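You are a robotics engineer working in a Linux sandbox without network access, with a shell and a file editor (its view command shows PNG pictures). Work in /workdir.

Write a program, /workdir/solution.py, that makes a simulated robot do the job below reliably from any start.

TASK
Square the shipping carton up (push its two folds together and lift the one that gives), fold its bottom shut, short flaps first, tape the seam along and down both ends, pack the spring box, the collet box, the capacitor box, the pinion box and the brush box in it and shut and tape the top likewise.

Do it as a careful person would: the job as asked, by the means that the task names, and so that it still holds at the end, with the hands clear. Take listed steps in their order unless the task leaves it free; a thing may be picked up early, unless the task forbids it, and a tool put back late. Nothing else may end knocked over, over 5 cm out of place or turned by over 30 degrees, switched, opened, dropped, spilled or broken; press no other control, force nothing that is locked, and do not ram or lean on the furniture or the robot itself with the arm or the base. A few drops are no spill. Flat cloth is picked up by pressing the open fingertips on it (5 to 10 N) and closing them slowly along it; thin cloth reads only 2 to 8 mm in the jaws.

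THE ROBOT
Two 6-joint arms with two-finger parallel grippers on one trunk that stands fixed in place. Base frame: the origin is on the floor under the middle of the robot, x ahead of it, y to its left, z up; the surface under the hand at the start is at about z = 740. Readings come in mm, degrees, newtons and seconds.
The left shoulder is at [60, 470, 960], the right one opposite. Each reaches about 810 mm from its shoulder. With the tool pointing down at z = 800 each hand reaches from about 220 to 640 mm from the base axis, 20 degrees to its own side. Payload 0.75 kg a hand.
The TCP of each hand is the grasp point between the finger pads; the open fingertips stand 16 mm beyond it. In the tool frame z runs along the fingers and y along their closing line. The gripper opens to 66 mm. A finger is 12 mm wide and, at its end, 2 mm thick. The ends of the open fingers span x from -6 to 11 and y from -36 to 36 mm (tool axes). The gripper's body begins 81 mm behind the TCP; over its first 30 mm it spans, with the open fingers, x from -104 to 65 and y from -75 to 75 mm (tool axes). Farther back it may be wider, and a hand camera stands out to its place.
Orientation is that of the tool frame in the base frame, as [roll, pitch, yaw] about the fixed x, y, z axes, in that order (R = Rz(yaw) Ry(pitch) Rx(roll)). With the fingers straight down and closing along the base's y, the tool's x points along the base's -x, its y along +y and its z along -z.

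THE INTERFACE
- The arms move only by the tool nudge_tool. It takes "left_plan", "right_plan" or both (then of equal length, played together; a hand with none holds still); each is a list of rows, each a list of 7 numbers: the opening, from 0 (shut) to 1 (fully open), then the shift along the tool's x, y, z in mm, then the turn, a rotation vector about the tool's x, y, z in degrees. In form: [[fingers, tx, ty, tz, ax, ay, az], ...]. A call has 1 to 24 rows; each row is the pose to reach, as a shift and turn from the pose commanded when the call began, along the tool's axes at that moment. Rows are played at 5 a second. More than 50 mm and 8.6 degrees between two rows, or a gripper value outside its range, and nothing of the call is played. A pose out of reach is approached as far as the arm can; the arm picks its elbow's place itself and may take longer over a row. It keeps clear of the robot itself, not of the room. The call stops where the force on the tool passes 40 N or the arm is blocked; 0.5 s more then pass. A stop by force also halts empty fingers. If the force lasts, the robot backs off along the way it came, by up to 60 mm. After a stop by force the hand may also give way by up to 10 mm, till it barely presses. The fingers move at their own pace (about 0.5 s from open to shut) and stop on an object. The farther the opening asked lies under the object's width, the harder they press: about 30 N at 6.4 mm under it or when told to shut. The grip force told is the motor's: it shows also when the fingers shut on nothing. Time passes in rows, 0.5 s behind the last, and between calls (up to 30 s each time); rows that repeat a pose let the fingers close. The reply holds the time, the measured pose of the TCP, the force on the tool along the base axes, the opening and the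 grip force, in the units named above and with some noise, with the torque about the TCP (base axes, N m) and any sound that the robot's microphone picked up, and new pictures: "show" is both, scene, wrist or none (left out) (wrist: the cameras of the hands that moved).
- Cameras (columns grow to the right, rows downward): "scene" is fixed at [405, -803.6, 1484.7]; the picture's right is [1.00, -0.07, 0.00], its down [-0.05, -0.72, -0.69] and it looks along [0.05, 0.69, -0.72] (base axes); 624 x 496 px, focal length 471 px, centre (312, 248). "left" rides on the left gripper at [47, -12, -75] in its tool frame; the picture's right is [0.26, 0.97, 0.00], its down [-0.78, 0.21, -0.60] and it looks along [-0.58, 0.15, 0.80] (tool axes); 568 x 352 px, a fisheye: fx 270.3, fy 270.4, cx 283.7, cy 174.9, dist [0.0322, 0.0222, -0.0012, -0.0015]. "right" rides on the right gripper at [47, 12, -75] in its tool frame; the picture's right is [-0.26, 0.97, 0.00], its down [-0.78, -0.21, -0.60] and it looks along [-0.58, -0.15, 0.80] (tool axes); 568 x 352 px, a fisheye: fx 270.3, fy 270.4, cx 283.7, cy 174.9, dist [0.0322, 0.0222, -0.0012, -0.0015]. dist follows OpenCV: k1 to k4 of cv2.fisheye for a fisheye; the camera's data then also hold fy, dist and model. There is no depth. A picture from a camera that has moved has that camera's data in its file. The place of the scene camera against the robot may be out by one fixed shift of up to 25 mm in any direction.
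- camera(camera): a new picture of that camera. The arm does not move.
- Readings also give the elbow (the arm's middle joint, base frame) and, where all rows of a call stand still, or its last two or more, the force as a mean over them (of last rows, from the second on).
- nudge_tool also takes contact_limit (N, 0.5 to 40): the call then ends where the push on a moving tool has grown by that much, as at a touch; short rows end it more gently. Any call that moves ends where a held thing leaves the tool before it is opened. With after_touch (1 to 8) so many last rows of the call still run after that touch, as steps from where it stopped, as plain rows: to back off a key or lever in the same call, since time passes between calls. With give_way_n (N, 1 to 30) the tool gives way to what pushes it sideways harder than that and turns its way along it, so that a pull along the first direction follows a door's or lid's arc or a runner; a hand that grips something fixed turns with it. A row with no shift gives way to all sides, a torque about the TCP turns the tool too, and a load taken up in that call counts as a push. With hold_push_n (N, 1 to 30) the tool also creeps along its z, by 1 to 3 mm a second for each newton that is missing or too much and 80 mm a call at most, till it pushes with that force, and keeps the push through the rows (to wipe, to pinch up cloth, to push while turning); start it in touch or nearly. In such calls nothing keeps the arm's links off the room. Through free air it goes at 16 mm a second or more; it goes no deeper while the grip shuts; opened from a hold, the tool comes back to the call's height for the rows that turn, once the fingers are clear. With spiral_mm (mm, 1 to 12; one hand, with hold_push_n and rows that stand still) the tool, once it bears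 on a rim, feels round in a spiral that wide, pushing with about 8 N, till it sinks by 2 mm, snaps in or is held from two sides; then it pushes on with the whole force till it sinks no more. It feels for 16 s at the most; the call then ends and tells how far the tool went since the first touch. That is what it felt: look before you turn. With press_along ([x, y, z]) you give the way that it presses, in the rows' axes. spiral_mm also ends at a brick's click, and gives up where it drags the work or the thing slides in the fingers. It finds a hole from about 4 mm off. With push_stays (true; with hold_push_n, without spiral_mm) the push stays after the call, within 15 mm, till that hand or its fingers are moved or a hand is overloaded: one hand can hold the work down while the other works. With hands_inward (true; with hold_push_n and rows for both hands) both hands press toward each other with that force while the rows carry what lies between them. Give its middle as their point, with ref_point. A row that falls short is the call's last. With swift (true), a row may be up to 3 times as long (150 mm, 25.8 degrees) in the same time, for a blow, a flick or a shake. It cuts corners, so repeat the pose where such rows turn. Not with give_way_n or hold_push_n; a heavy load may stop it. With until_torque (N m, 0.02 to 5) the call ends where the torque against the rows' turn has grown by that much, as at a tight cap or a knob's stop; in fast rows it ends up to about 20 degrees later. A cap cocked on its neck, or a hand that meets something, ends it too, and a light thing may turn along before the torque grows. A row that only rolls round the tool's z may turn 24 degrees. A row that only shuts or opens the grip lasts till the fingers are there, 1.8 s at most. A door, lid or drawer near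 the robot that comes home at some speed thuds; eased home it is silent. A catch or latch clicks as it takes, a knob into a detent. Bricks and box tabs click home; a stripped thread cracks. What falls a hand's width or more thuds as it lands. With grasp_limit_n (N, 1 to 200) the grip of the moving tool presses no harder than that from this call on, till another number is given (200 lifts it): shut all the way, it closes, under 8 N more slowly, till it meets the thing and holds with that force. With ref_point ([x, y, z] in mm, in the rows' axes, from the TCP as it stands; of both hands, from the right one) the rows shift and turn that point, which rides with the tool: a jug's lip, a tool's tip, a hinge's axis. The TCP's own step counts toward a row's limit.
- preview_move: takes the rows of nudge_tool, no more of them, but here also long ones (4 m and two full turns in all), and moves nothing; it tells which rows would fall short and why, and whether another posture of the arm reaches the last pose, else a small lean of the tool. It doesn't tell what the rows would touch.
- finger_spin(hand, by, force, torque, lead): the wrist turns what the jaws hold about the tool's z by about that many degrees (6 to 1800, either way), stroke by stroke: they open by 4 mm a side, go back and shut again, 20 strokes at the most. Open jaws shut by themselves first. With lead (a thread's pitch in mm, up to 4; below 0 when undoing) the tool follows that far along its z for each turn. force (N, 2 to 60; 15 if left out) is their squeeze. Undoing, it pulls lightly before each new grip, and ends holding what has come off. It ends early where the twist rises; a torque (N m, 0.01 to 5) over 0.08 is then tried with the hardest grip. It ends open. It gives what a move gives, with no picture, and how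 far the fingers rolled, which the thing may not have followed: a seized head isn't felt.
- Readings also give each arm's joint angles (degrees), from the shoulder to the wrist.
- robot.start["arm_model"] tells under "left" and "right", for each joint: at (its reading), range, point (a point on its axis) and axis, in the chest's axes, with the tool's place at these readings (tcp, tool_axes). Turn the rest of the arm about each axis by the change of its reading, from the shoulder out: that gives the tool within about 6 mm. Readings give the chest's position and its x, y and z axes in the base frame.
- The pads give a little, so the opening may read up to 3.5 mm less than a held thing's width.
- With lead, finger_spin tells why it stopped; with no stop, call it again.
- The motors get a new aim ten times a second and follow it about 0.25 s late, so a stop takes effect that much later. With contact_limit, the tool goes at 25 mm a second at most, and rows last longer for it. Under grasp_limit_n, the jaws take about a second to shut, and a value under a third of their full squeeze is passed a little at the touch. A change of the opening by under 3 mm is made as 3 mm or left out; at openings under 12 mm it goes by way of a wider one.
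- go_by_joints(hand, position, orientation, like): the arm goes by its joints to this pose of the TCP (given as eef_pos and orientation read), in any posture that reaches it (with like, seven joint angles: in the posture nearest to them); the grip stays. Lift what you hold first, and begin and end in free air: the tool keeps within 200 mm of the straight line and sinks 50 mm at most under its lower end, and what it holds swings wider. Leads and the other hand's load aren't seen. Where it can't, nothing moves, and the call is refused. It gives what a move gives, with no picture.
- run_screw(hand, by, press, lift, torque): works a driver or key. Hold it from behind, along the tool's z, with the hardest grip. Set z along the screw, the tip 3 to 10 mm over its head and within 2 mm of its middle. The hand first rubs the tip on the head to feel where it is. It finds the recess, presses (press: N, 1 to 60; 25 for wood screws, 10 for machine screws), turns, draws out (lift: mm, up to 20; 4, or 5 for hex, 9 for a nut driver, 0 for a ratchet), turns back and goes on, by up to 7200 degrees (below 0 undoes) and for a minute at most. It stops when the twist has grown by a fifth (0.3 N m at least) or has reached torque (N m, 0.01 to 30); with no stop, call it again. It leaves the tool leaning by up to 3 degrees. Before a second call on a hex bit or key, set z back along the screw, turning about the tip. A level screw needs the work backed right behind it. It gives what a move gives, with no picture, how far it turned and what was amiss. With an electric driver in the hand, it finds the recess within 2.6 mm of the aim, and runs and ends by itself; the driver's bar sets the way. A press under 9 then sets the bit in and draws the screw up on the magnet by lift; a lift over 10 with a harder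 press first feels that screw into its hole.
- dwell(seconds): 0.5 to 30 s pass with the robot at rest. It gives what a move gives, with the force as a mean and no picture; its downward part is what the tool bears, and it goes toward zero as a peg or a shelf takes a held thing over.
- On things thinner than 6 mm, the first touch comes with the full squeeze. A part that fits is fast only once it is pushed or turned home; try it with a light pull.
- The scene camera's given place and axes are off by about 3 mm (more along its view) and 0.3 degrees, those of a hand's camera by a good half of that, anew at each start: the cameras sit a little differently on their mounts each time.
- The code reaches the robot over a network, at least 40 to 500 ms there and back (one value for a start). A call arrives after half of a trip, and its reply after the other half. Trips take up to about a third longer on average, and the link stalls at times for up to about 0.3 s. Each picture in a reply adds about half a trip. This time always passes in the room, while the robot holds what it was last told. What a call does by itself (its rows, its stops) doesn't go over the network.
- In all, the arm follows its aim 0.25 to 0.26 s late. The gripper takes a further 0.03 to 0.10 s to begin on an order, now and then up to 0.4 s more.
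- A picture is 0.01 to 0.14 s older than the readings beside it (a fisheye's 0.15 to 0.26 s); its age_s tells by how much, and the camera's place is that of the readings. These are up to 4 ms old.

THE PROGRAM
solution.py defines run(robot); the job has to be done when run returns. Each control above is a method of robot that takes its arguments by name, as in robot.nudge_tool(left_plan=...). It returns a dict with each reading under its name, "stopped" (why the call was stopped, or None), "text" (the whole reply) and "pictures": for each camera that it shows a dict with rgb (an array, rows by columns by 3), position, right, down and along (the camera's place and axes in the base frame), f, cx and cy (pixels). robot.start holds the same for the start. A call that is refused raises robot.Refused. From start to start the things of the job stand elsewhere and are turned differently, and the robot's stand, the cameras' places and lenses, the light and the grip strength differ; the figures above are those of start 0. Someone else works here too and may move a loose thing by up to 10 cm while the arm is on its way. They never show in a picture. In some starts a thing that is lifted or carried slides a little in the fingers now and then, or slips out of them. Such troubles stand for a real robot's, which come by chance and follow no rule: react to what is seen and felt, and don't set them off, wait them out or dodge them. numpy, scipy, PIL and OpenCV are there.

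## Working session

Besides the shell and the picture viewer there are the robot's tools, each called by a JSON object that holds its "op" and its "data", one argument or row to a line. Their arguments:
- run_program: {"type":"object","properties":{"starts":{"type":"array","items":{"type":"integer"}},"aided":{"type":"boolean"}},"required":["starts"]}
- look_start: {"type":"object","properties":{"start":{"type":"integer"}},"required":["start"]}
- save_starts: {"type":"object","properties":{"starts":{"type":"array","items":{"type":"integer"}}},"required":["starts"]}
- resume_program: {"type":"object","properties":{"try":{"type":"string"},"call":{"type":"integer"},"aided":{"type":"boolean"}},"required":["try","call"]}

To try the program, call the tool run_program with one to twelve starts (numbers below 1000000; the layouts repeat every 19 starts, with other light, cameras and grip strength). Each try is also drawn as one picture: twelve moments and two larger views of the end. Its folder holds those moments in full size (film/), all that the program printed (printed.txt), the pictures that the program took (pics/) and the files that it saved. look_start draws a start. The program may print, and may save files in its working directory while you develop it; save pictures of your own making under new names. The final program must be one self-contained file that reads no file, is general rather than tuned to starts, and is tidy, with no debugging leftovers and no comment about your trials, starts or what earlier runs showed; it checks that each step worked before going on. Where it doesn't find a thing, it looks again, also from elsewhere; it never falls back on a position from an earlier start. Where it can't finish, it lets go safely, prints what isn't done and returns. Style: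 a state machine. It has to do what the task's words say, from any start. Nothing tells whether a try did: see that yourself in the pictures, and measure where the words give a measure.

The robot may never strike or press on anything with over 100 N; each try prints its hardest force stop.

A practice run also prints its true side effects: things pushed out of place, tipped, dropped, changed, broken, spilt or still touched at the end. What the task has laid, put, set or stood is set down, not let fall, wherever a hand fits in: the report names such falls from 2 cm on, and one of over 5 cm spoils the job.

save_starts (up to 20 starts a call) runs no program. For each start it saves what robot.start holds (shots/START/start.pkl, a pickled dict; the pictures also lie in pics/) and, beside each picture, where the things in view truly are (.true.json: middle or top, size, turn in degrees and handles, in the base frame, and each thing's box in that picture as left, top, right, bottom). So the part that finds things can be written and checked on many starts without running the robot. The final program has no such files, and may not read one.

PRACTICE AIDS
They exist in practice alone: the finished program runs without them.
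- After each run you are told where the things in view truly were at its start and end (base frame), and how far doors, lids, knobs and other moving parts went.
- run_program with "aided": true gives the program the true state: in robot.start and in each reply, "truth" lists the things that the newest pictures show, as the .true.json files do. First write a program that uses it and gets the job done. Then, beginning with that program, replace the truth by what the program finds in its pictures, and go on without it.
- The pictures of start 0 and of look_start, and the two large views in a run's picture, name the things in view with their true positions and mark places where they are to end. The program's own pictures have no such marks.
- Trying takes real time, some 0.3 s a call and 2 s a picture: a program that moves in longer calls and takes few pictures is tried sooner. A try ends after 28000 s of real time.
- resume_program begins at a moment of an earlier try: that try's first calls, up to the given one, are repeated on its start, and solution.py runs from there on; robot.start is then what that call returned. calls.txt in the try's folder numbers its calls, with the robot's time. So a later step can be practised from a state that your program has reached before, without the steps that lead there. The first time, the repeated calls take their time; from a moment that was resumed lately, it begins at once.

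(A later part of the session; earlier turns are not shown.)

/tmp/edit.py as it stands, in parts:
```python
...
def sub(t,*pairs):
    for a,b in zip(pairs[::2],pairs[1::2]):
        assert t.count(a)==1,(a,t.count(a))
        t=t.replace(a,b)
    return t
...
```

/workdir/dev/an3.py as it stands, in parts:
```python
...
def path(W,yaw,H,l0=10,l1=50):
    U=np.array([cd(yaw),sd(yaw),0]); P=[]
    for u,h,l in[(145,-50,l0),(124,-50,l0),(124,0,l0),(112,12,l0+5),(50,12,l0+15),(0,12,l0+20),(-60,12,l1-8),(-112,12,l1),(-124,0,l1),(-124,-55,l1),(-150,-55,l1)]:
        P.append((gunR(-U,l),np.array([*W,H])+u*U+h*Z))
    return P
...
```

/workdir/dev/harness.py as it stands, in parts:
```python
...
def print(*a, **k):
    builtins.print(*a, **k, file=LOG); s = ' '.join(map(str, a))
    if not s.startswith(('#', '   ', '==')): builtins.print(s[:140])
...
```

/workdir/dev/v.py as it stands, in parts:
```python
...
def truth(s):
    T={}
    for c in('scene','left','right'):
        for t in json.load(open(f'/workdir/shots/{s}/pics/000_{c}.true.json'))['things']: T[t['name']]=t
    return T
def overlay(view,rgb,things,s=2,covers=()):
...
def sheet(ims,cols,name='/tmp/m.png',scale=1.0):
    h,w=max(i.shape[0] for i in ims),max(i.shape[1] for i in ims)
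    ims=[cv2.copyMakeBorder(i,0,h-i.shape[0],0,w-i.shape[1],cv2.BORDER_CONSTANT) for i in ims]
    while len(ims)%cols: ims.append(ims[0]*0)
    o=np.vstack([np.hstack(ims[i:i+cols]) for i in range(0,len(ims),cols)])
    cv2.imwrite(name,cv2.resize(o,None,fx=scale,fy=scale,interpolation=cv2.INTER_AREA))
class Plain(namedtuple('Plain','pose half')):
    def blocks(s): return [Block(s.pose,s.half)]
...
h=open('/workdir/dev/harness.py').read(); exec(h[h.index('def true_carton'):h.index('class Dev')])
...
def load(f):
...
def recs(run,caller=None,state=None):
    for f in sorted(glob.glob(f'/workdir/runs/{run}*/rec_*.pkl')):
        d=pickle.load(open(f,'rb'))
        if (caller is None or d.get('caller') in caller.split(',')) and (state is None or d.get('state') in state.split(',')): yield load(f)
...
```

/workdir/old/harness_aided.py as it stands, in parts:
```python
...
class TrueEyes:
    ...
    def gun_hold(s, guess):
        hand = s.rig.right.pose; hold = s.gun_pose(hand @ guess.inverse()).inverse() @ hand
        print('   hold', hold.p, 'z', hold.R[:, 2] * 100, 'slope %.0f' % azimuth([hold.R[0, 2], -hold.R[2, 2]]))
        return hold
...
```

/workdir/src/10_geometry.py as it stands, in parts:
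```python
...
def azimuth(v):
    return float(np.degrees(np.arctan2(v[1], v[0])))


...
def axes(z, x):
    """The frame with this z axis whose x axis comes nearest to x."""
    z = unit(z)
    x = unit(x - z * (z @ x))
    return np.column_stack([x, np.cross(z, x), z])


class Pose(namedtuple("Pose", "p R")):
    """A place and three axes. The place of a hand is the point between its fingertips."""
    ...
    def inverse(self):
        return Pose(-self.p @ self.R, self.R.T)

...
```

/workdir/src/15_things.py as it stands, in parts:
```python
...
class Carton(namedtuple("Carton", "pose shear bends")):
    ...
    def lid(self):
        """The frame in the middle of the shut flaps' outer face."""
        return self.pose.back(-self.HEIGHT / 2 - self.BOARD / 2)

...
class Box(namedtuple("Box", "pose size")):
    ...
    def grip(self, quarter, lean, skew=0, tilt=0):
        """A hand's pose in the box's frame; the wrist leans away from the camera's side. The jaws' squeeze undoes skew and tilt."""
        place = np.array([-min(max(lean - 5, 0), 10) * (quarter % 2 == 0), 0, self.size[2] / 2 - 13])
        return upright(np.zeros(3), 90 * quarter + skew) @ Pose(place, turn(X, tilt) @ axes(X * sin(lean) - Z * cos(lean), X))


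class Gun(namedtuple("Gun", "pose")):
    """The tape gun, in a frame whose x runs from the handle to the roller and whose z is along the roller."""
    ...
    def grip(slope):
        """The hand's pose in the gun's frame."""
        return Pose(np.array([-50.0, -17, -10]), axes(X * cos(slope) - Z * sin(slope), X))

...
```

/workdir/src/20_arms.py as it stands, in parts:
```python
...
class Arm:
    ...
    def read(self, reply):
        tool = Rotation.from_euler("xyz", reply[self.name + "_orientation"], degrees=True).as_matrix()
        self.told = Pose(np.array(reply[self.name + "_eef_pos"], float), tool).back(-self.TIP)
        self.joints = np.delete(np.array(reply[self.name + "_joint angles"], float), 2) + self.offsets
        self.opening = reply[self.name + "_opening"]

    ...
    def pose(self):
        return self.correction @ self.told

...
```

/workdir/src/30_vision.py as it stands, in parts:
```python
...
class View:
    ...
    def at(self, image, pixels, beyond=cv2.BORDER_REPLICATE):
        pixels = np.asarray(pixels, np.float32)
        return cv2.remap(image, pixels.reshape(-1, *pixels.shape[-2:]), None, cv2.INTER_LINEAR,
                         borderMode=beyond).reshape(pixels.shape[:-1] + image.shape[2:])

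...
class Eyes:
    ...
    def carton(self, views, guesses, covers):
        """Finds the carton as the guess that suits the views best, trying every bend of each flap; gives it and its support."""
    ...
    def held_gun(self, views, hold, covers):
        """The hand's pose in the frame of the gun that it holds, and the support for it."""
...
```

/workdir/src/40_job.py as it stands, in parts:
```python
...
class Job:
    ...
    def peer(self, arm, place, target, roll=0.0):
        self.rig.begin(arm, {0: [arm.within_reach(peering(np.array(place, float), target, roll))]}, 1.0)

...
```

View /tmp/m.png

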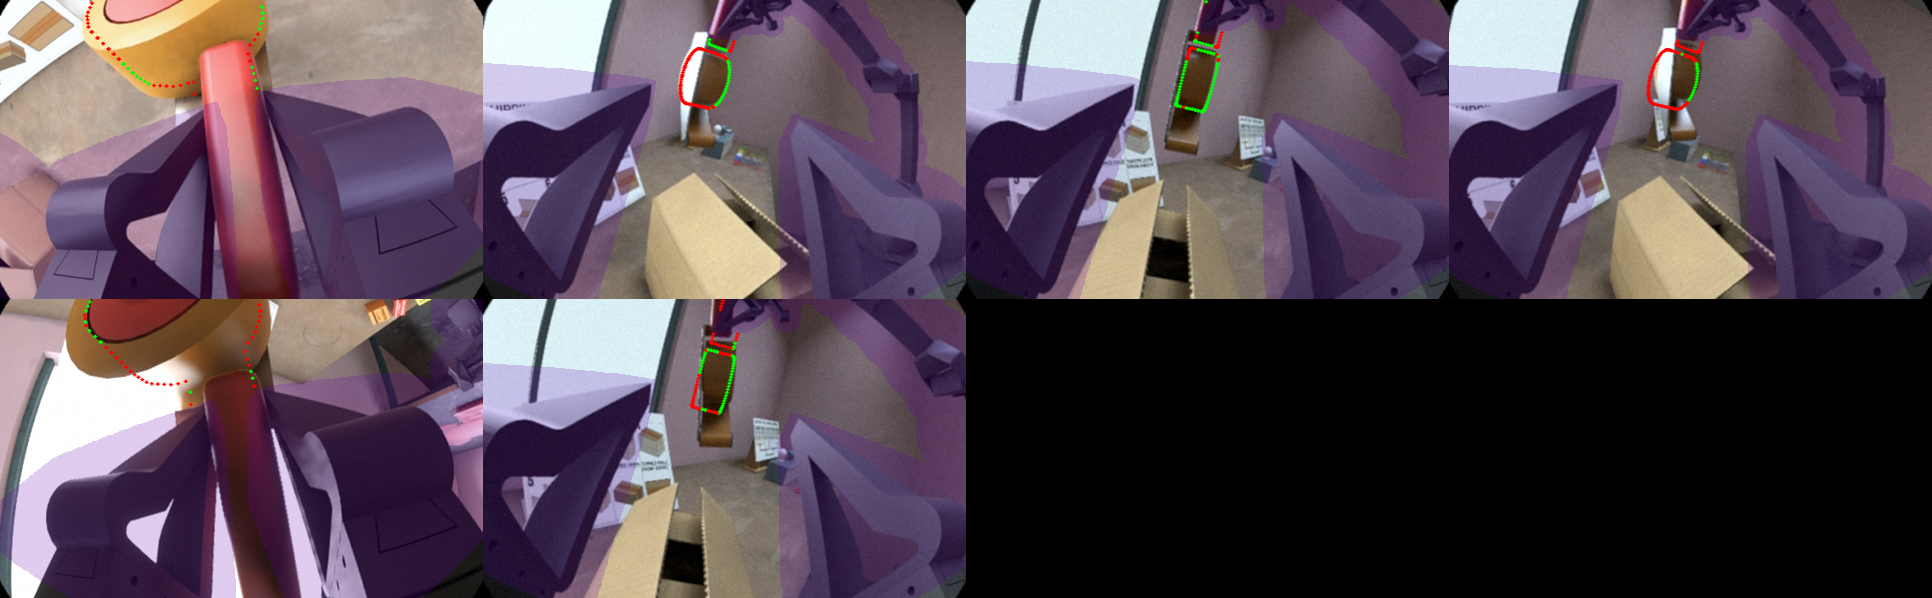

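```bash
cd /workdir; cat > /tmp/a.py <<'E'
exec(open('/workdir/dev/v.py').read())
ims=[]
def true_gun(r,guess):
    t=r.truth['red tape gun']; c,h=np.array(t['centre']),np.array(t['handles'][0])
    return Pose(c+r.gauge,axes(h-c,guess.R[:,1])@axes(np.array([-94.,-17,0]),Y).T)
def sl(h): return azimuth([h.R[0,2],-h.R[2,2]])
for f in sorted(glob.glob('/workdir/runs/'+sys.argv[1]+'*/rec_*.pkl')):
    r=load(f)
    if r.gun_hold is None or len(r.views)<3 or r.state!='tape': continue
    hand=r.arms[1].pose; t=true_gun(r,hand@r.gun_hold.inverse()); th=t.inverse()@hand
    print(r.name,'true',th.p,round(sl(th)))
    for names in (('scene','left'),('scene','left','right'),('right',),('left','right')):
        r=load(f); vs=[v for v in r.views if v.name in names]
        hold,share=r.E.held_gun(vs,Gun.grip(34),r.carton.blocks()); g=hand@hold.inverse()
        print('   ',names,round(share,2),hold.p,round(sl(hold)),'err',g.R.T@(g.at(Gun.ROLLER)-t.at(Gun.ROLLER)))
        if len(names)==3: ims+=[overlay(v,v.rgb,[('gun',Gun(g))],0.8,r.carton.blocks()) for v in vs]
sheet(ims[:12],3)
E
python /tmp/a.py 110_start50
```

```text
110_start50:316 true [-43.5 -19.4  -5.4] 36
    ('scene', 'left') 0.7 [-50.4 -17.   -3.7] 57 err [16.9 -5.2 65.5]
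    ('scene', 'left', 'right') 0.64 [-50.4 -16.8  -1.2] 57 err [17.  -5.5 63.3]
    ('right',) 0.5 [-41.1 -16.8  -5.1] 38 err [-2.9 -5.4  6.4]
    ('left', 'right') 0.51 [-47.8 -16.9  -2.6] 33 err [  4.   -6.2 -10.2]
110_start50:325 true [-43.9 -19.2  -5.6] 36
    ('scene', 'left') 0.74 [-49.2 -17.2   0.9] 39 err [ 5.5 -1.3  4.9]
    ('scene', 'left', 'right') 0.71 [-46.4 -17.   -1.7] 39 err [ 2.6 -2.   8.3]
    ('right',) 0.47 [-40.2 -16.8 -10. ] 34 err [-3.4 -2.3 -1.2]
    ('left', 'right') 0.66 [-43.7 -16.9  -3.2] 38 err [-0.3 -2.4  6.1]
110_start50:353 true [-30.7 -19.6  -4.4] 45
    ('scene', 'left') 0.68 [-36.1 -17.1   2. ] 62 err [11.3 -3.  43.2]
    ('scene', 'left', 'right') 0.59 [-40.  -17.4  -9.9] 65 err [18.4 -1.2 64.9]
    ('right',) 0.34 [-55.5 -16.9  -3.3] 52 err [25.3 -3.4 19.3]
    ('left', 'right') 0.32 [-44.6 -16.7 -10.8] 33 err [ 18.3  -4.4 -29.3]
110_start50:362 true [-31.6 -19.5  -3.7] 45
    ('scene', 'left') 0.73 [-35.9 -17.3   3.9] 50 err [ 4.6 -2.5  8. ]
    ('scene', 'left', 'right') 0.82 [-35.2 -17.2   1. ] 44 err [ 3.6 -2.5 -6.4]
    ('right',) 0.33 [-40.9 -16.8 -17.7] 24 err [ 21.8  -4.1 -47.7]
    ('left', 'right') 0.47 [-54.5 -16.8  -1.6] 47 err [22.9 -3.   4.6]
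```

View /tmp/m.png

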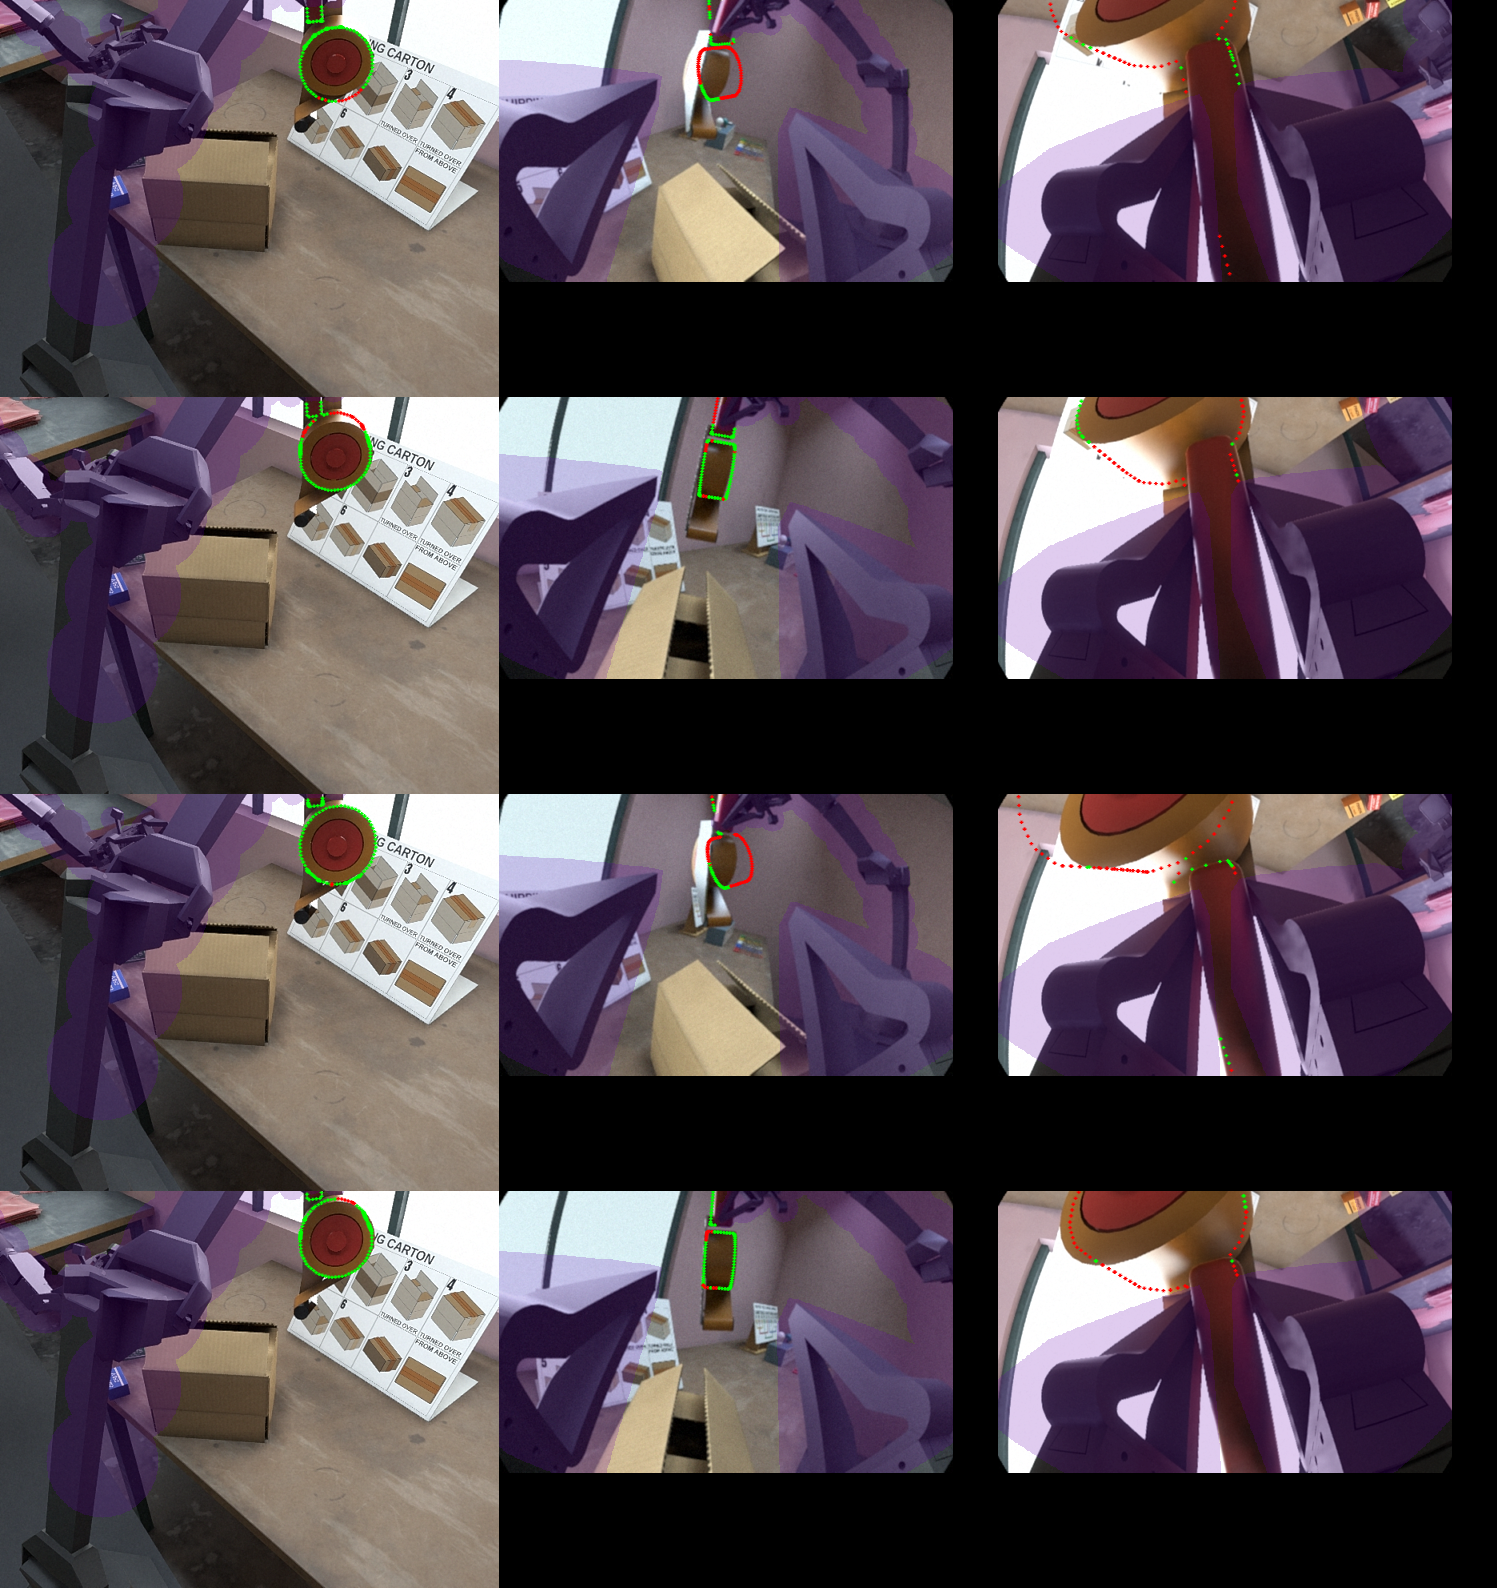

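```bash
cd /workdir; python - <<'E'
import sys; sys.path.insert(0,'/workdir/dev'); from ed import F
F('40').sub('self.peer(left, (400, 100, 1080), right.pose.at(right.contact / 2))','self.peer(left, lid.at([-210, -10, 165]), right.pose.at(right.contact / 2))')
E
grep -n "peer(left, lid" src/40_job.py; for s in 37 21 22 50; do echo "--- $s"; grep -n "missed" -B7 -A5 runs/109_start$s/log.txt | cut -c1-170; done
```

```text
927:        self.peer(left, lid.at([-210, -10, 165]), right.pose.at(right.contact / 2))
--- 37
162-   locate pin 0.90 d[-4  2  0] y0 
163-#412 ('picked', 'pinion', (0, 0, 0, 0)) l[-2  0  0]o49 C[ 438 -164  790] y-46 t0 w92 b1/-67/-1/-56
164-#416 ('down', 'pinion') l[0 0 6]o49 C[ 438 -163  790] y-46 t0 w92 b1/-67/-1/-56 box[-203  114  -31] y-24 t2
165-   locate pin 0.90 d[-4  0  0] y-0 
166-== #422 t=1072 r=823 pack
167-   locate pin 0.84 d[-1  2  0] y-0 
168-#433 ('picked', 'pinion', (0, 10)) r[ 1 -1 -3]o0 
169:pack: the fingers have missed the pinion box
170-== #439 t=1116 r=844 seek
171-   find pin 0.96 d[ 2 -1  0] y1 
172-== #447 t=1131 r=855 pack
173-   locate pin 0.90 d[ 0 -3  0] y-1 
174-#459 ('picked', 'pinion', (1, -12, 0, 0)) l[0 1 2]o49 C[ 438 -164  790] y-46 t0 w92 b1/-69/-1/-56
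--- 21
19-   locate cap 0.92 d[-1  0  0] y0 
20-#71 ('picked', 'capacitor', (0, 0, 0, 0)) l[ 0 -1 -2]o44 
21-#76 ('down', 'capacitor') l[-2  2 -2]o44  box[-516   13 -123] y-22 t0
22-   locate cap 0.92 d[-1  2  0] y0 
23-== #82 t=214 r=141 clear
24-   locate spr 0.91 d[2 1 0] y-0 
25-#90 ('picked', 'spring', (0, 35, -12, 0)) l[ 2 -2  2]o0 
26:clear: the fingers have missed the spring box
27-== #96 t=252 r=160 seek
28-   find spr 0.95 d[1 1 0] y1 
29-== #104 t=267 r=170 clear
30-   locate spr 0.91 d[-2 -2  0] y-0 
31-#114 ('picked', 'spring', (0, 35, 0, 0)) r[1 1 2]o39 
--- 22
165-   locate pin 0.90 d[-1  2  0] y0 
166-#426 ('picked', 'pinion', (0, 0, 0, 0)) l[ 0  1 -1]o49 C[ 446 -161  790] y-46 t0 w92 b2/-52/1/-59
167-#430 ('down', 'pinion') l[-1  1 -1]o49  box[-175   71  -32] y26 t0
168-   locate pin 0.90 d[0 1 0] y-0 
169-== #437 t=1128 r=823 pack
170-   locate pin 0.84 d[-2 -2  0] y1 
171-#448 ('picked', 'pinion', (0, 10)) r[ 0 -3 -4]o0 
172:pack: the fingers have missed the pinion box
173-== #456 t=1170 r=844 seek
174-   find pin 0.92 d[ 1 -2  0] y0 
175-== #464 t=1186 r=854 pack
176-   locate pin 0.90 d[-1  1  0] y-0 
177-#470 ('picked', 'pinion', (0, 0, 0, 0)) l[0 1 1]o49 
--- 50
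19-   locate bru 0.90 d[ 1 -3  0] y0 
20-#73 ('picked', 'brush', (2, 35, -12, 0)) l[2 0 1]o35 C[ 462 -338  747] y-82 t0 w2 b-0/0/0/0
21-#82 ('down', 'brush') l[ 1 -1  2]o35 C[ 462 -338  747] y-81 t0 w2 b-0/0/0/0 box[-521    6 -124] y-39 t0
22-   locate bru 0.90 d[ 3 -1  0] y0 
23-== #88 t=213 r=143 clear
24-   locate pin 0.90 d[ 2 -3  0] y0 
25-#96 ('picked', 'pinion', (0, -12, 0, 0)) l[ 0  1 -2]o0 C[ 462 -338  747] y-82 t0 w2 b-0/0/0/0
26:clear: the fingers have missed the pinion box
27-== #102 t=243 r=159 seek
28-   find pin 0.92 d[ 3 -1  0] y0 
29-== #110 t=258 r=168 clear
30-   locate pin 0.90 d[ 3 -4  0] y-0 
31-#118 ('picked', 'pinion', (0, -24, 0, 0)) l[ 0  2 -6]o49 C[ 462 -338  747] y-82 t0 w2 b0/0/0/0
```

```bash
cd /workdir; sed -n 26,420p src/40_job.py
```

```text
class Job:
    """The state machine. A state does one step; `decide` names the next from what has been seen and felt since."""

    WORK, WORK_YAW = np.array([445.0, -160.0]), -45.0
    PARKED = np.array([-25, -45, 120, 0, 85, 0.0])
    TRIES = {"clear": 14, "pack": 12, "seek": 8, "place": 7}

    def __init__(self, robot):
        self.rig = Rig(robot)
        self.left, self.right = self.rig.arms
        self.sides = {self.left: -1, self.right: 1}
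        self.eyes = Eyes(self.rig)
        self.rig.obstacles = lambda: self.clutter() + (self.carton.blocks() if self.carton else [])
        self.carton, self.guesses, self.places = None, [], []
        self.gun = self.gun_home = self.gun_hold = None
        self.boxes, self.packed, self.load, self.held = {}, set(), [], None
        self.taped, self.fresh_tape, self.seam_shift = 0, False, np.zeros(3)
        self.tries = Counter()

    def run(self):
        while state := self.decide():
            name = state.__name__
            self.tries[name] += 1
            if self.tries[name] > self.TRIES.get(name, 5):
                return self.give_up(name)
            self.note(state)
            try:
                state()
            except (Setback, ValueError, self.rig.robot.Refused) as setback:
                print(f"{name}: {setback}")
                self.tries["reach"] += isinstance(setback, Unreachable)
                self.retreat()
        self.park(*self.rig.arms)
        print("The carton is packed, shut and taped.")

    def decide(self):
        if self.carton is None:
            return self.survey
        if self.held:
            return self.put_back
        if self.gun_hold is not None:
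            return self.tape if not self.guesses and self.next_step() == self.tape else self.put_gun
        if self.guesses:
            return self.inspect
        if self.gun is None or self.missing():
            return self.seek
        step = self.next_step()
        return self.take_gun if step == self.tape or self.gun_misplaced() else step

    def next_step(self):
        """What the carton needs next."""
        carton = self.carton
        short, long = min(carton.bends[0:4:2]), min(carton.bends[1:4:2])
        if self.taped == 2:
            return None
        if carton.lying and carton.shear < 14:
            if any(map(self.in_the_way, self.boxes.items())):
                return self.clear
            return self.slide if carton.shear < 6 and astray(carton, self.at_opening(), 22, 7) else self.open_up
        if self.taped == 1 and not carton.has_bottom:
            return self.swing if astray(carton, self.at_turning(), 25, 10) else self.turn_over
        if self.fresh_tape and not carton.lying:
            return self.check_tape
        leeway = np.array((25, 10) if long > 40 else (35, 14)) / (1 + self.tries["reach"])
        if carton.lying or astray(carton, self.at_work(), *leeway):
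            return self.place
        if carton.shear < 81:
            return self.square_up
        if long > 40:
            return self.tape
        if self.taped and self.boxes:
            return self.splay if max(carton.bends[1:4:2]) > -35 else self.pack
        if short > 80 or max(carton.bends[1:4:2]) > 25:
            return self.fold_long
        return self.crease_short if short < 18 else self.fold_short

    def retreat(self):
        """Stops pushing, lets go of the carton and takes the free hands away; notes a load that is gone."""
        rig = self.rig
        laden = [arm for arm in rig.arms if len(arm.cargo)]
        low = [arm for arm in rig.arms if arm.pose.p[2] < TABLE + 230 and arm not in laden]
        if low:
            with suppress(Setback, rig.robot.Refused):
                rig.move({arm: arm.pose for arm in low})
                rig.jaws({arm: (arm.opening + 14) / 66 for arm in low})
                rig.move({arm: [arm.pose.back(30), arm.pose.back(30) + 110 * Z] for arm in low}, step=15)
        for arm in laden:
            with suppress(Setback, rig.robot.Refused):
                rig.move({arm: arm.pose + np.clip(TABLE + 330 - arm.pose.p[2], 0, 110) * Z}, step=15)
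            if arm.opening < 12:
                if self.gun_hold is not None:
                    self.gun = None
                    self.hold_gun(None)
                self.held, arm.cargo = None, np.zeros((0, 4))
        for arm in [arm for arm in rig.arms[::-1] if not len(arm.cargo)]:
            with suppress(Setback, rig.robot.Refused):
                self.park(arm)

    def give_up(self, name):
        for step in [self.put_back] * bool(self.held) + [self.put_gun] * (self.gun_hold is not None) + [self.retreat]:
            with suppress(Setback, self.rig.robot.Refused):
                step()
        undone = ["the bottom is not shut and taped"] * (self.taped < 1) + [f"the {n} box is not packed" for n in BOXES if n not in self.packed]
        undone += ["the top is not shut and taped"] * (self.taped < 2) or ["the tape gun is not back in its place"]
        print(f"Giving up at '{name}':", "; ".join(undone) + ".")

    def clutter(self, but=None):
        """The loose things on the table and in the carton."""
        blocks = [box.blocks()[0] for name, box in self.boxes.items() if name != but]
        blocks += [Block(self.carton.pose @ block.pose, block.half) for block in self.load]
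        return blocks + (self.gun.bulk() if self.gun and self.gun_hold is None and but != "gun" else [])

    def missing(self):
        return [name for name in BOXES if name not in self.boxes and name not in self.packed]

    def within(self, place):
        """Whether a place lies in the open carton."""
        room = Block(self.carton.pose, np.array([Carton.LENGTH, Carton.WIDTH, Carton.HEIGHT]) / 2)
        return self.carton.has_bottom and not self.carton.lying and gap(room, place) < 0

    def covers(self):
        """What may hide the carton: the loose things, and the tape gun in the hand."""
        return self.clutter() + ([] if self.gun_hold is None else Gun(self.right.pose @ self.gun_hold.inverse()).bulk())

    def park(self, *arms):
        for arm in arms:
            self.rig.travel(arm, self.PARKED, grip=1.0)

    def at_work(self, yaw=WORK_YAW):
        """The carton standing at the work place."""
        height = Carton.ON_BOTTOM if self.carton.has_bottom else Carton.ON_FLAPS
        return self.carton.moved(upright([*self.WORK, TABLE + height], yaw))

    def at_opening(self):
        """The flat carton at the nearest place where both hands reach its folds, clear of the tape gun."""
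        flat = self.carton
        place = np.clip(flat.pose.p, [435, -185, 0], [455, -110, 1000])
        pose = Pose(place, flat.pose.R).turned(Z, np.clip(flat.yaw, -97, -85) - flat.yaw)
        while pose.p[1] < -70 and min(gap(block, pose.at([275, 0, 0])) for block in self.gun.bulk()) < 55:
            pose = pose + 5 * Y
        return flat.moved(pose)

    def at_turning(self):
        return self.carton.moved(self.at_work(-70).pose + 20 * Y)

    # ---- looking

    LOOKOUTS = {"left": [(380, 260, 1100), (400, 150, 1120), (450, 260, 1100), (300, 100, 1150)],
                "right": [(190, -270, 1130), (200, -150, 1150), (150, -400, 1150), (400, -450, 1120)]}
    TOUR = {"left": [((250, 50, 1200), (500, 0), -90), ((350, 350, 1150), (450, 50), -90),
                     ((400, 125, 1200), (350, 0), 180), ((450, 125, 1150), (500, 300), -90)],
            "right": [((300, -375, 1150), (600, -400), 90), ((330, -250, 1150), (445, -160), 0),
                      ((400, -600, 1200), (650, -450), 90), ((400, -600, 1200), (400, -550), 0)]}
    CALIBRATION = [(400, 150, 1120, 0), (300, 100, 1000, 50), (300, 100, 1000, -50), (430, 60, 1050, 110), (430, 60, 1050, -110)]

    def peer(self, arm, place, target, roll=0.0):
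        self.rig.begin(arm, {0: [arm.within_reach(peering(np.array(place, float), target, roll))]}, 1.0)

    def survey(self):
        """Finds the flat carton, and the errors of cameras and arms from how the hands see it."""
        rig, eyes, again = self.rig, self.eyes, self.tries["survey"] - 1
        for arm in rig.arms:
            rig.travel(arm, self.PARKED + [-20 * (again % 3), 0, -15 * (again % 2), 0, 0, 0], grip=1.0)
        scene, = eyes.views("scene")
        eyes.balance([scene], ())
        flat = Carton(upright([460, -220, TABLE + 6.6], -80) @ Pose(np.zeros(3), turn(X, 90)), 2.0, (0.0,) * 8)
        carton, share = eyes.locate([scene], "carton", flat, radius=240, turns=range(-48, 49, 8))
        if share < eyes.FAINT:
            raise Setback("the flat carton is not in sight")
        eyes.balance([scene], carton.blocks())
        shots = {arm: [] for arm in rig.arms}
        for arm, side in self.sides.items():
            for x, y, z, roll in self.CALIBRATION:
                self.peer(arm, (x, -125 - side * (y + 125), z + 15 * again), carton.pose.p + 50 * Y * (side < 0), roll)
                shots[arm].append((arm.joints, eyes.views(arm.name)[0]))
            self.park(arm)
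        if astray(eyes.locate(eyes.views("scene"), "carton", carton)[0], carton, 6, 2):
            raise Setback("the carton has moved")
        self.carton = eyes.calibrate(scene, carton, shots)

    def seek(self):
        """Looks for the tape gun and the boxes whose places are not known, each time from elsewhere."""
        self.park(*self.rig.arms)
        views = self.eyes.views("scene")
        for arm in self.rig.arms:
            place, target, roll = self.TOUR[arm.name][(self.tries["seek"] - 1) % 4]
            self.peer(arm, place, (*target, TABLE), roll)
        views += self.eyes.views("left", "right")
        if self.gun is None:
            gun, share = self.eyes.find(views, "gun", [Gun(upright([0, 0, TABLE + Gun.ON_SIDE], 0))], self.rig.obstacles())
            if share < self.eyes.FAINT:
                raise Setback("the tape gun is not in sight")
            self.gun = gun
        for name in self.missing():
            box, share = self.eyes.find(views, name, Box.shapes(name), self.rig.obstacles())
            if share >= self.eyes.FAINT and not self.within(box.pose.p):
                self.boxes[name] = box
            elif self.within(self.carton.pose.p):
                self.look_inside(name)
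        if self.missing():
            raise Setback("a box is not in sight")
        if len(self.places) < 100:
            self.places = self.eyes.free_places(views, self.rig.obstacles())
        del self.tries["seek"]

    def look_inside(self, name):
        """Looks for a box in the carton. One that has fallen in is to be packed anew, if a grip fits it."""
        self.park(self.left)
        views, middle = [], self.carton.pose
        for place, target in (([15, -75, 260], [0, 30, -20]), ([-15, 15, 250], [0, -20, -20])):
            self.peer(self.right, middle.at(place), middle.at(target))
            views += self.eyes.views("right")
        box, share = self.eyes.find(views, name, Box.shapes(name, TABLE + 6) + Box.shapes(name, TABLE + 36), self.rig.obstacles())
        found = share >= self.eyes.FAINT and self.within(box.pose.p)
        self.tries["inside", name] += found
        if found and self.tries["inside", name] < 4 and self.best_grip(self.right, name, box)[0] > 0:
            self.boxes[name] = box
        elif found or self.tries["seek"] > 4 and any(map(self.within, spots(views, name, TABLE + 35))):
            self.packed.add(name)

    def inspect(self):
        """Looks at the carton with all three cameras, from lookouts that leave the scene camera's sight free."""
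        corners = np.array([self.carton.corner(*signs) for signs in itertools.product((1, -1), repeat=2)])
        sight = np.linspace(corners, self.eyes.scene_place, 20).reshape(-1, 3)
        for arm in self.rig.arms:
            def hiding(place):
                balls = arm.balls(arm.posture(arm.within_reach(peering(np.array(place, float), self.carton.pose.p))))
                return (np.linalg.norm(sight[:, None] - balls[:, :3], axis=2) < balls[:, 3] + 15).any(1).sum()

            places = sorted(self.LOOKOUTS[arm.name], key=hiding)
            self.peer(arm, places[(self.tries["inspect"] - 1) % len(places)], self.carton.pose.p)
        carton, share = self.eyes.carton(self.eyes.views("scene", "left", "right"), self.guesses, self.clutter())
        if share < self.eyes.FAINT:
            raise Setback("the carton is not in sight")
        self.carton, self.guesses = carton, []
        del self.tries["inspect"]

    def confirm(self, *arms):
        """Looks whether the carton is still in its place, just before the hands touch it."""
        views = self.eyes.views("scene", *[arm.name for arm in arms])
        carton, share = self.eyes.locate(views, "carton", self.carton, self.covers())
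        if share >= self.eyes.FAINT and not astray(carton, self.carton, 14, 6):
            return
        self.tries["doubt"] += share < self.eyes.PLAIN
        if share >= self.eyes.PLAIN or self.tries["doubt"] < 4:
            self.expect(carton)
            self.done()
            raise Setback("the carton is not as it was")

    def expect(self, *outcomes):
        """Notes how the carton may be after the step that begins now, the intended way first."""
        self.guesses = [*outcomes, self.carton]

    def done(self):
        """Takes the carton to be as intended till it is looked at."""
        self.carton = self.guesses[0]

    def feel_flap(self, *arms):
        if not all(0.8 < arm.opening < 10 for arm in arms):
            raise Setback("the fingers have missed the flap")

    # ---- the boxes

    # In the order of packing: along, across, the hand's lean and heading. The tall boxes keep out of the short flaps' way.
    SLOTS = {"pinion": (0, -45, 10, 270), "spring": (-69, -32, 19, 180), "brush": (70, -32, 19, 0),
             "collet": (-30, 35, -11, 270), "capacitor": (31, 36, -11, 270)}

    def box_grips(self, name, box, packing):
        """The grips that fit a box, the plainer ones first; to pack it, the hand has to lean clear of the short flaps."""
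        quarters = [q for q in (0, 2, 1, 3) if box.size[1 - q % 2] <= (box.size[1] if packing else 56)]
        if packing:
            return [(quarter, self.SLOTS[name][2]) for quarter in quarters]
        grips = [*itertools.product(quarters, (0, 12, -12, 24, -24, 35, -35), (0, 12, -12), [0]),
                 *itertools.product(quarters, (0, 12, -12), [0], (8, -8, 16, -16))]
        return sorted(grips, key=lambda grip: np.abs(grip[1:]) @ [1, 2, 4] + 3 * box.size[1 - grip[0] % 2])

    def span(self, box, grip):
        """How far the jaws open for a box."""
        return min(box.size[1 - grip[0] % 2] + (14 if self.within(box.pose.p) else 24), 66)

    def rate_grip(self, arm, box, grip, blocks):
        """How easily a hand takes a box that lies so among blocks, or sets it down there."""
        hand = box.pose @ box.grip(*grip)
        reach = 3 + 0.7 * arm.slack(hand)
        if reach < 0:
            return reach
        spread = self.span(box, grip) / 2
        fingers = hand.at([[x * (6 + 0.4 * back), y * (spread + 3 + 0.3 * back), -back]
                           for x in (-1, 0, 1) for y in (-1, 1) for back in (0, 15, 30, 60)])
        room = 3 * min(gap(block, fingers).min() for block in blocks)
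        return room if room < 0 else min(reach, room, arm.ease([hand + 70 * Z, hand], blocks), 12)

    def best_grip(self, arm, name, box, packing=False, blocks=None):
        best, blocks = (-np.inf, None), blocks or self.clutter(but=name) + self.carton.blocks()
        for grip in self.box_grips(name, box, packing):
            best = max(best, (self.rate_grip(arm, box, grip, blocks), grip), key=lambda pair: pair[0])
            if best[0] >= 12:
                break
        return best

    def spot(self, arm, name, guess):
        """Finds a box on the table with the camera of the hand above it, and notes its place."""
        self.boxes.pop(name, None)
        views, covers = self.eyes.views(arm.name), self.rig.obstacles()
        found = self.eyes.locate(views, name, guess, covers, 42)
        if found[1] < self.eyes.PLAIN:
            shapes = Box.shapes(name, guess.pose.p[2] - guess.size[2] / 2)
            found = max(found, self.eyes.find(views, name, shapes, covers), key=lambda result: result[1])
        if found[1] < self.eyes.FAINT + 0.1 - 0.07 * self.tries["lost", name]:
            self.tries["lost", name] += 1
            raise Setback(f"the {name} box is not where it was")
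        self.boxes[name] = found[0]
        return found[0]

    def pick(self, arm, name, grip):
        """Takes up a box; gives the hand's pose in the box's frame."""
        rig, known = self.rig, self.boxes[name]
        hand, width = known.pose @ known.grip(*grip), known.size[1 - grip[0] % 2]
        rig.begin(arm, {0: [hand.back(85), hand + 28 * Z, hand]}, self.span(known, grip) / 66)
        box = self.spot(arm, name, known)
        if astray(box, known, 25, 20) or any(box.size != known.size):
            raise Setback(f"the {name} box is not as it was")
        del self.boxes[name]
        hand, hold = box.pose @ box.grip(*grip), box.grip(*grip[:2])
        rig.move({arm: hand + 28 * Z})
        rig.settle([arm])
        rig.move({arm: hand}, step=10)
        rig.jaws({arm: 0.0})
        self.note(("picked", name, grip))
        if abs(arm.opening + 1.5 - width) > 5:
            raise Setback(f"the fingers have missed the {name} box")
        self.held, arm.cargo = (arm, name, box, hold), np.array([[*hold.inverse().p, 42]])
        rig.move({arm: hand + (180 if self.within(box.pose.p) else 80) * Z}, step=15)
        return hold

    def set_down(self, hand, height):
        """Lowers the held box till it stands, lets go and rises by a height."""
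        rig, arm = self.rig, self.held[0]
        rig.move({arm: hand + 22 * Z}, step=18)
        rig.settle([arm])
        if arm.opening < 12:
            raise Setback("the box has slipped out")
        rig.move({arm: Goal(hand, push=-2 * Z)}, step=6)
        self.note(("down", self.held[1]))
        rig.jaws({arm: (arm.opening + 11) / 66}, 3)
        self.held, arm.cargo = None, np.zeros((0, 4))
        rig.move({arm: hand + height * Z}, step=18)

    def put_back(self, place=None):
        """Sets the held box on the table, by default where it was taken from."""
        arm, name, box, hold = self.held
        box = place or box
        self.rig.begin(arm, {0: [box.pose @ hold + 80 * Z, box.pose @ hold]})
        self.set_down(box.pose @ hold, 45)
        self.rig.move({arm: (box.pose @ hold).back(85)})
        self.spot(arm, name, box)
        self.park(arm)

    def shift_box(self, name, wish, radius, wanted):
        """Moves a box, by whichever arm can, to the free place nearest to a wished one where it is wanted."""
        box, blocks = self.boxes[name], self.clutter(but=name) + self.carton.blocks()
        places = [np.r_[place[:2], box.pose.p[2]] for place in self.places if norm(place[:2] - wish) < radius]
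        places = [place for place in places if min(gap(block, place) for block in blocks) > norm(box.size[:2]) / 2 + 12]
        places.sort(key=lambda place: norm(place[:2] - wish))
        for arm in self.rig.arms:
            rating, grip = self.best_grip(arm, name, box)
            for place, yaw in itertools.product(places if rating > 0 else [], range(0, 360, 20)):
                moved = box.moved(upright(place, yaw))
                if self.rate_grip(arm, moved, grip[:2], blocks) > 6 and wanted(moved):
                    self.park(self.rig.arms[arm is self.left])
                    self.pick(arm, name, grip)
                    self.put_back(moved)
                    return True
        return False

    def in_the_way(self, item, margin=0):
        """Whether a box lies where the carton or a hand needs room, or could not be fetched later."""
        (name, box), flat = item, self.at_opening()
        opened = Carton(upright([*self.WORK, TABLE + Carton.ON_BOTTOM], self.WORK_YAW), 90.0, (0, -55, 0, -55) + (90,) * 4)
        zones = [Block(upright([*self.WORK, TABLE], -55), np.array([185.0, 125, 60])),
                 Block(upright(flat.corner(-1, -1), flat.yaw), np.array([85.0, 45, 60])),
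                 Block(upright(flat.pose.at([0, 0, 50]), flat.yaw), np.array([195.0, 190, 60])),
                 Block(upright(self.carton.pose.p, self.carton.yaw), np.array([195.0, 135, 60]))]
        return min(gap(zone, box.footprint()).min() for zone in zones) < margin or \
            self.best_grip(self.left, name, box, blocks=opened.blocks())[0] < 1 + margin / 5

    def clear(self):
        """Moves a box that is in the way to the left."""
        boxes = sorted(filter(self.in_the_way, self.boxes.items()), key=lambda item: -item[1].pose.p[1])
        for margin, (name, _) in itertools.product((28, 10), boxes):
            if self.shift_box(name, [420, 260], 330, lambda box: not self.in_the_way((name, box), margin)):
                return
        raise Setback("a box cannot be moved out of the way")

    def pack(self):
```

```bash
cd /workdir; cat > /tmp/a.py <<'E'
exec(open('/workdir/dev/v.py').read())
for run,name,n0,n1 in (('109_start37','pinion',420,446),('109_start21','spring',82,104),('109_start22','pinion',436,464),('109_start50','pinion',88,110)):
    for r in recs(run):
        if n0<=r.n<=n1 and name+' box' in r.truth:
            t=r.truth[name+' box']; print(r.name,r.caller,t['centre'],t['yaw'],t.get('tilt'))
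E
python /tmp/a.py; grep -c "" runs/109_start37/calls.txt; grep -l "missed the .* box" runs/10[0-9]_*/log.txt | wc -l; ls -d runs/10[0-9]_* | wc -l; sed -n 420,470p src/40_job.py
```

```text
109_start37:420 spot [379.0, 60.0, 758.0] 20.0 0
109_start37:429 spot [379.0, 60.0, 758.0] 20.0 0
109_start37:442 seek [466.0, 21.0, 758.0] 20.0 0
109_start21:86 spot [561.0, 24.0, 753.0] -179.0 0
109_start21:99 seek [572.0, -33.0, 753.0] -171.0 0
109_start21:104 seek [572.0, -33.0, 753.0] -171.0 0
109_start22:443 spot [373.0, 11.0, 758.0] -20.0 0
109_start22:459 seek [430.0, 73.0, 758.0] -20.0 0
109_start22:464 seek [430.0, 73.0, 758.0] -20.0 0
109_start50:92 spot [400.0, -22.0, 758.0] 121.0 0
109_start50:105 seek [426.0, -83.0, 758.0] 126.0 0
109_start50:110 seek [426.0, -83.0, 758.0] 126.0 0
885
9
35
    def pack(self):
        """Packs the next box with the right hand, or has it moved to where that hand can take it."""
        for name in [name for name in self.SLOTS if name in self.boxes]:
            if self.boxes[name].size[2] > BOXES[name][2] and self.tries["topple", name] < 3 and self.topple(name):
                return
            rating, grip = self.best_grip(self.right, name, self.boxes[name], True)
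            if rating > 3:
                return self.stow(name, grip)
            if self.shift_box(name, self.WORK + [-75, 215], 90, lambda box: self.best_grip(self.right, name, box, True)[0] > 9):
                return
        raise Setback("no box can be passed to the right hand")

    def topple(self, name):
        """Tips a box over that has landed on its side or end, where there is room; so tall, it would stop the short flaps."""
        rig, box, blocks = self.rig, self.boxes[name], self.clutter(but=name) + self.carton.blocks()
        (length, thickness, height), (along, across, _) = box.size, box.pose.R.T
        onward = across * np.sign(across @ (self.carton.pose.p - box.pose.p))
        pivot, top = box.pose.p + (thickness * onward - height * Z) / 2, box.pose.p + height / 2 * Z + 2 * onward
        swept = np.linspace(top, pivot + height * onward + thickness * Z, 6)
        if min(gap(block, swept + side * length / 2 * along).min() for block in blocks for side in (-1, 1)) < 4:
            return False
        arc = [pivot + turn(np.cross(Z, onward), angle) @ (top - pivot) for angle in (0, 20, 40, 60)]
        for arm, lean, facing in itertools.product(rig.arms, (5, 20), (1, -1)):
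            way = [leaning(place, unit((arm.shoulder - top) * [1, 1, 0]), lean, facing * Z) for place in [top + 30 * Z] + arc]
            if arm.ease(way, blocks) > 3:
                self.park(rig.arms[arm is self.left])
                rig.begin(arm, {0: way}, 0.0)
                rig.settle([arm])
                del self.boxes[name]
                self.tries["topple", name] += 1
                rig.move({arm: [Goal(hand, push=-3 * Z) for hand in way[1:]] + [way[0], way[0] + 120 * Z]}, step=6)
                return True
        return False

    def stow(self, name, grip):
        """Sets a box in its slot. The hand tilts and comes down from the middle, to keep clear of the walls."""
        rig, arm, (along, across, _, facing) = self.rig, self.right, self.SLOTS[name]
        floor = -Carton.ON_BOTTOM + Carton.BOARD * (1 + (abs(along) > 0))
        inward = turn(Y, -7 * np.sign(along)) if facing % 180 else turn(X, 7 * np.sign(across))
        box = self.boxes[name].moved(upright([along, across, floor + self.boxes[name].size[2] / 2], facing - 90 * grip[0]))
        slot = Pose(box.pose.p + 3 * Z, inward @ box.pose.R)
        self.park(self.left)
        hand = self.carton.pose @ slot @ self.pick(arm, name, grip)
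        above = hand + self.carton.pose.R @ [-0.1 * along, -0.25 * across, 180]
        rig.begin(arm, {0: [above, hand]})
        self.confirm(arm)
        self.expect()
        rig.settle([arm])
        self.set_down(hand, 180)
        if any(map(self.within, spots(self.eyes.views(arm.name), name, TABLE + 35))):
            self.packed.add(name)
```

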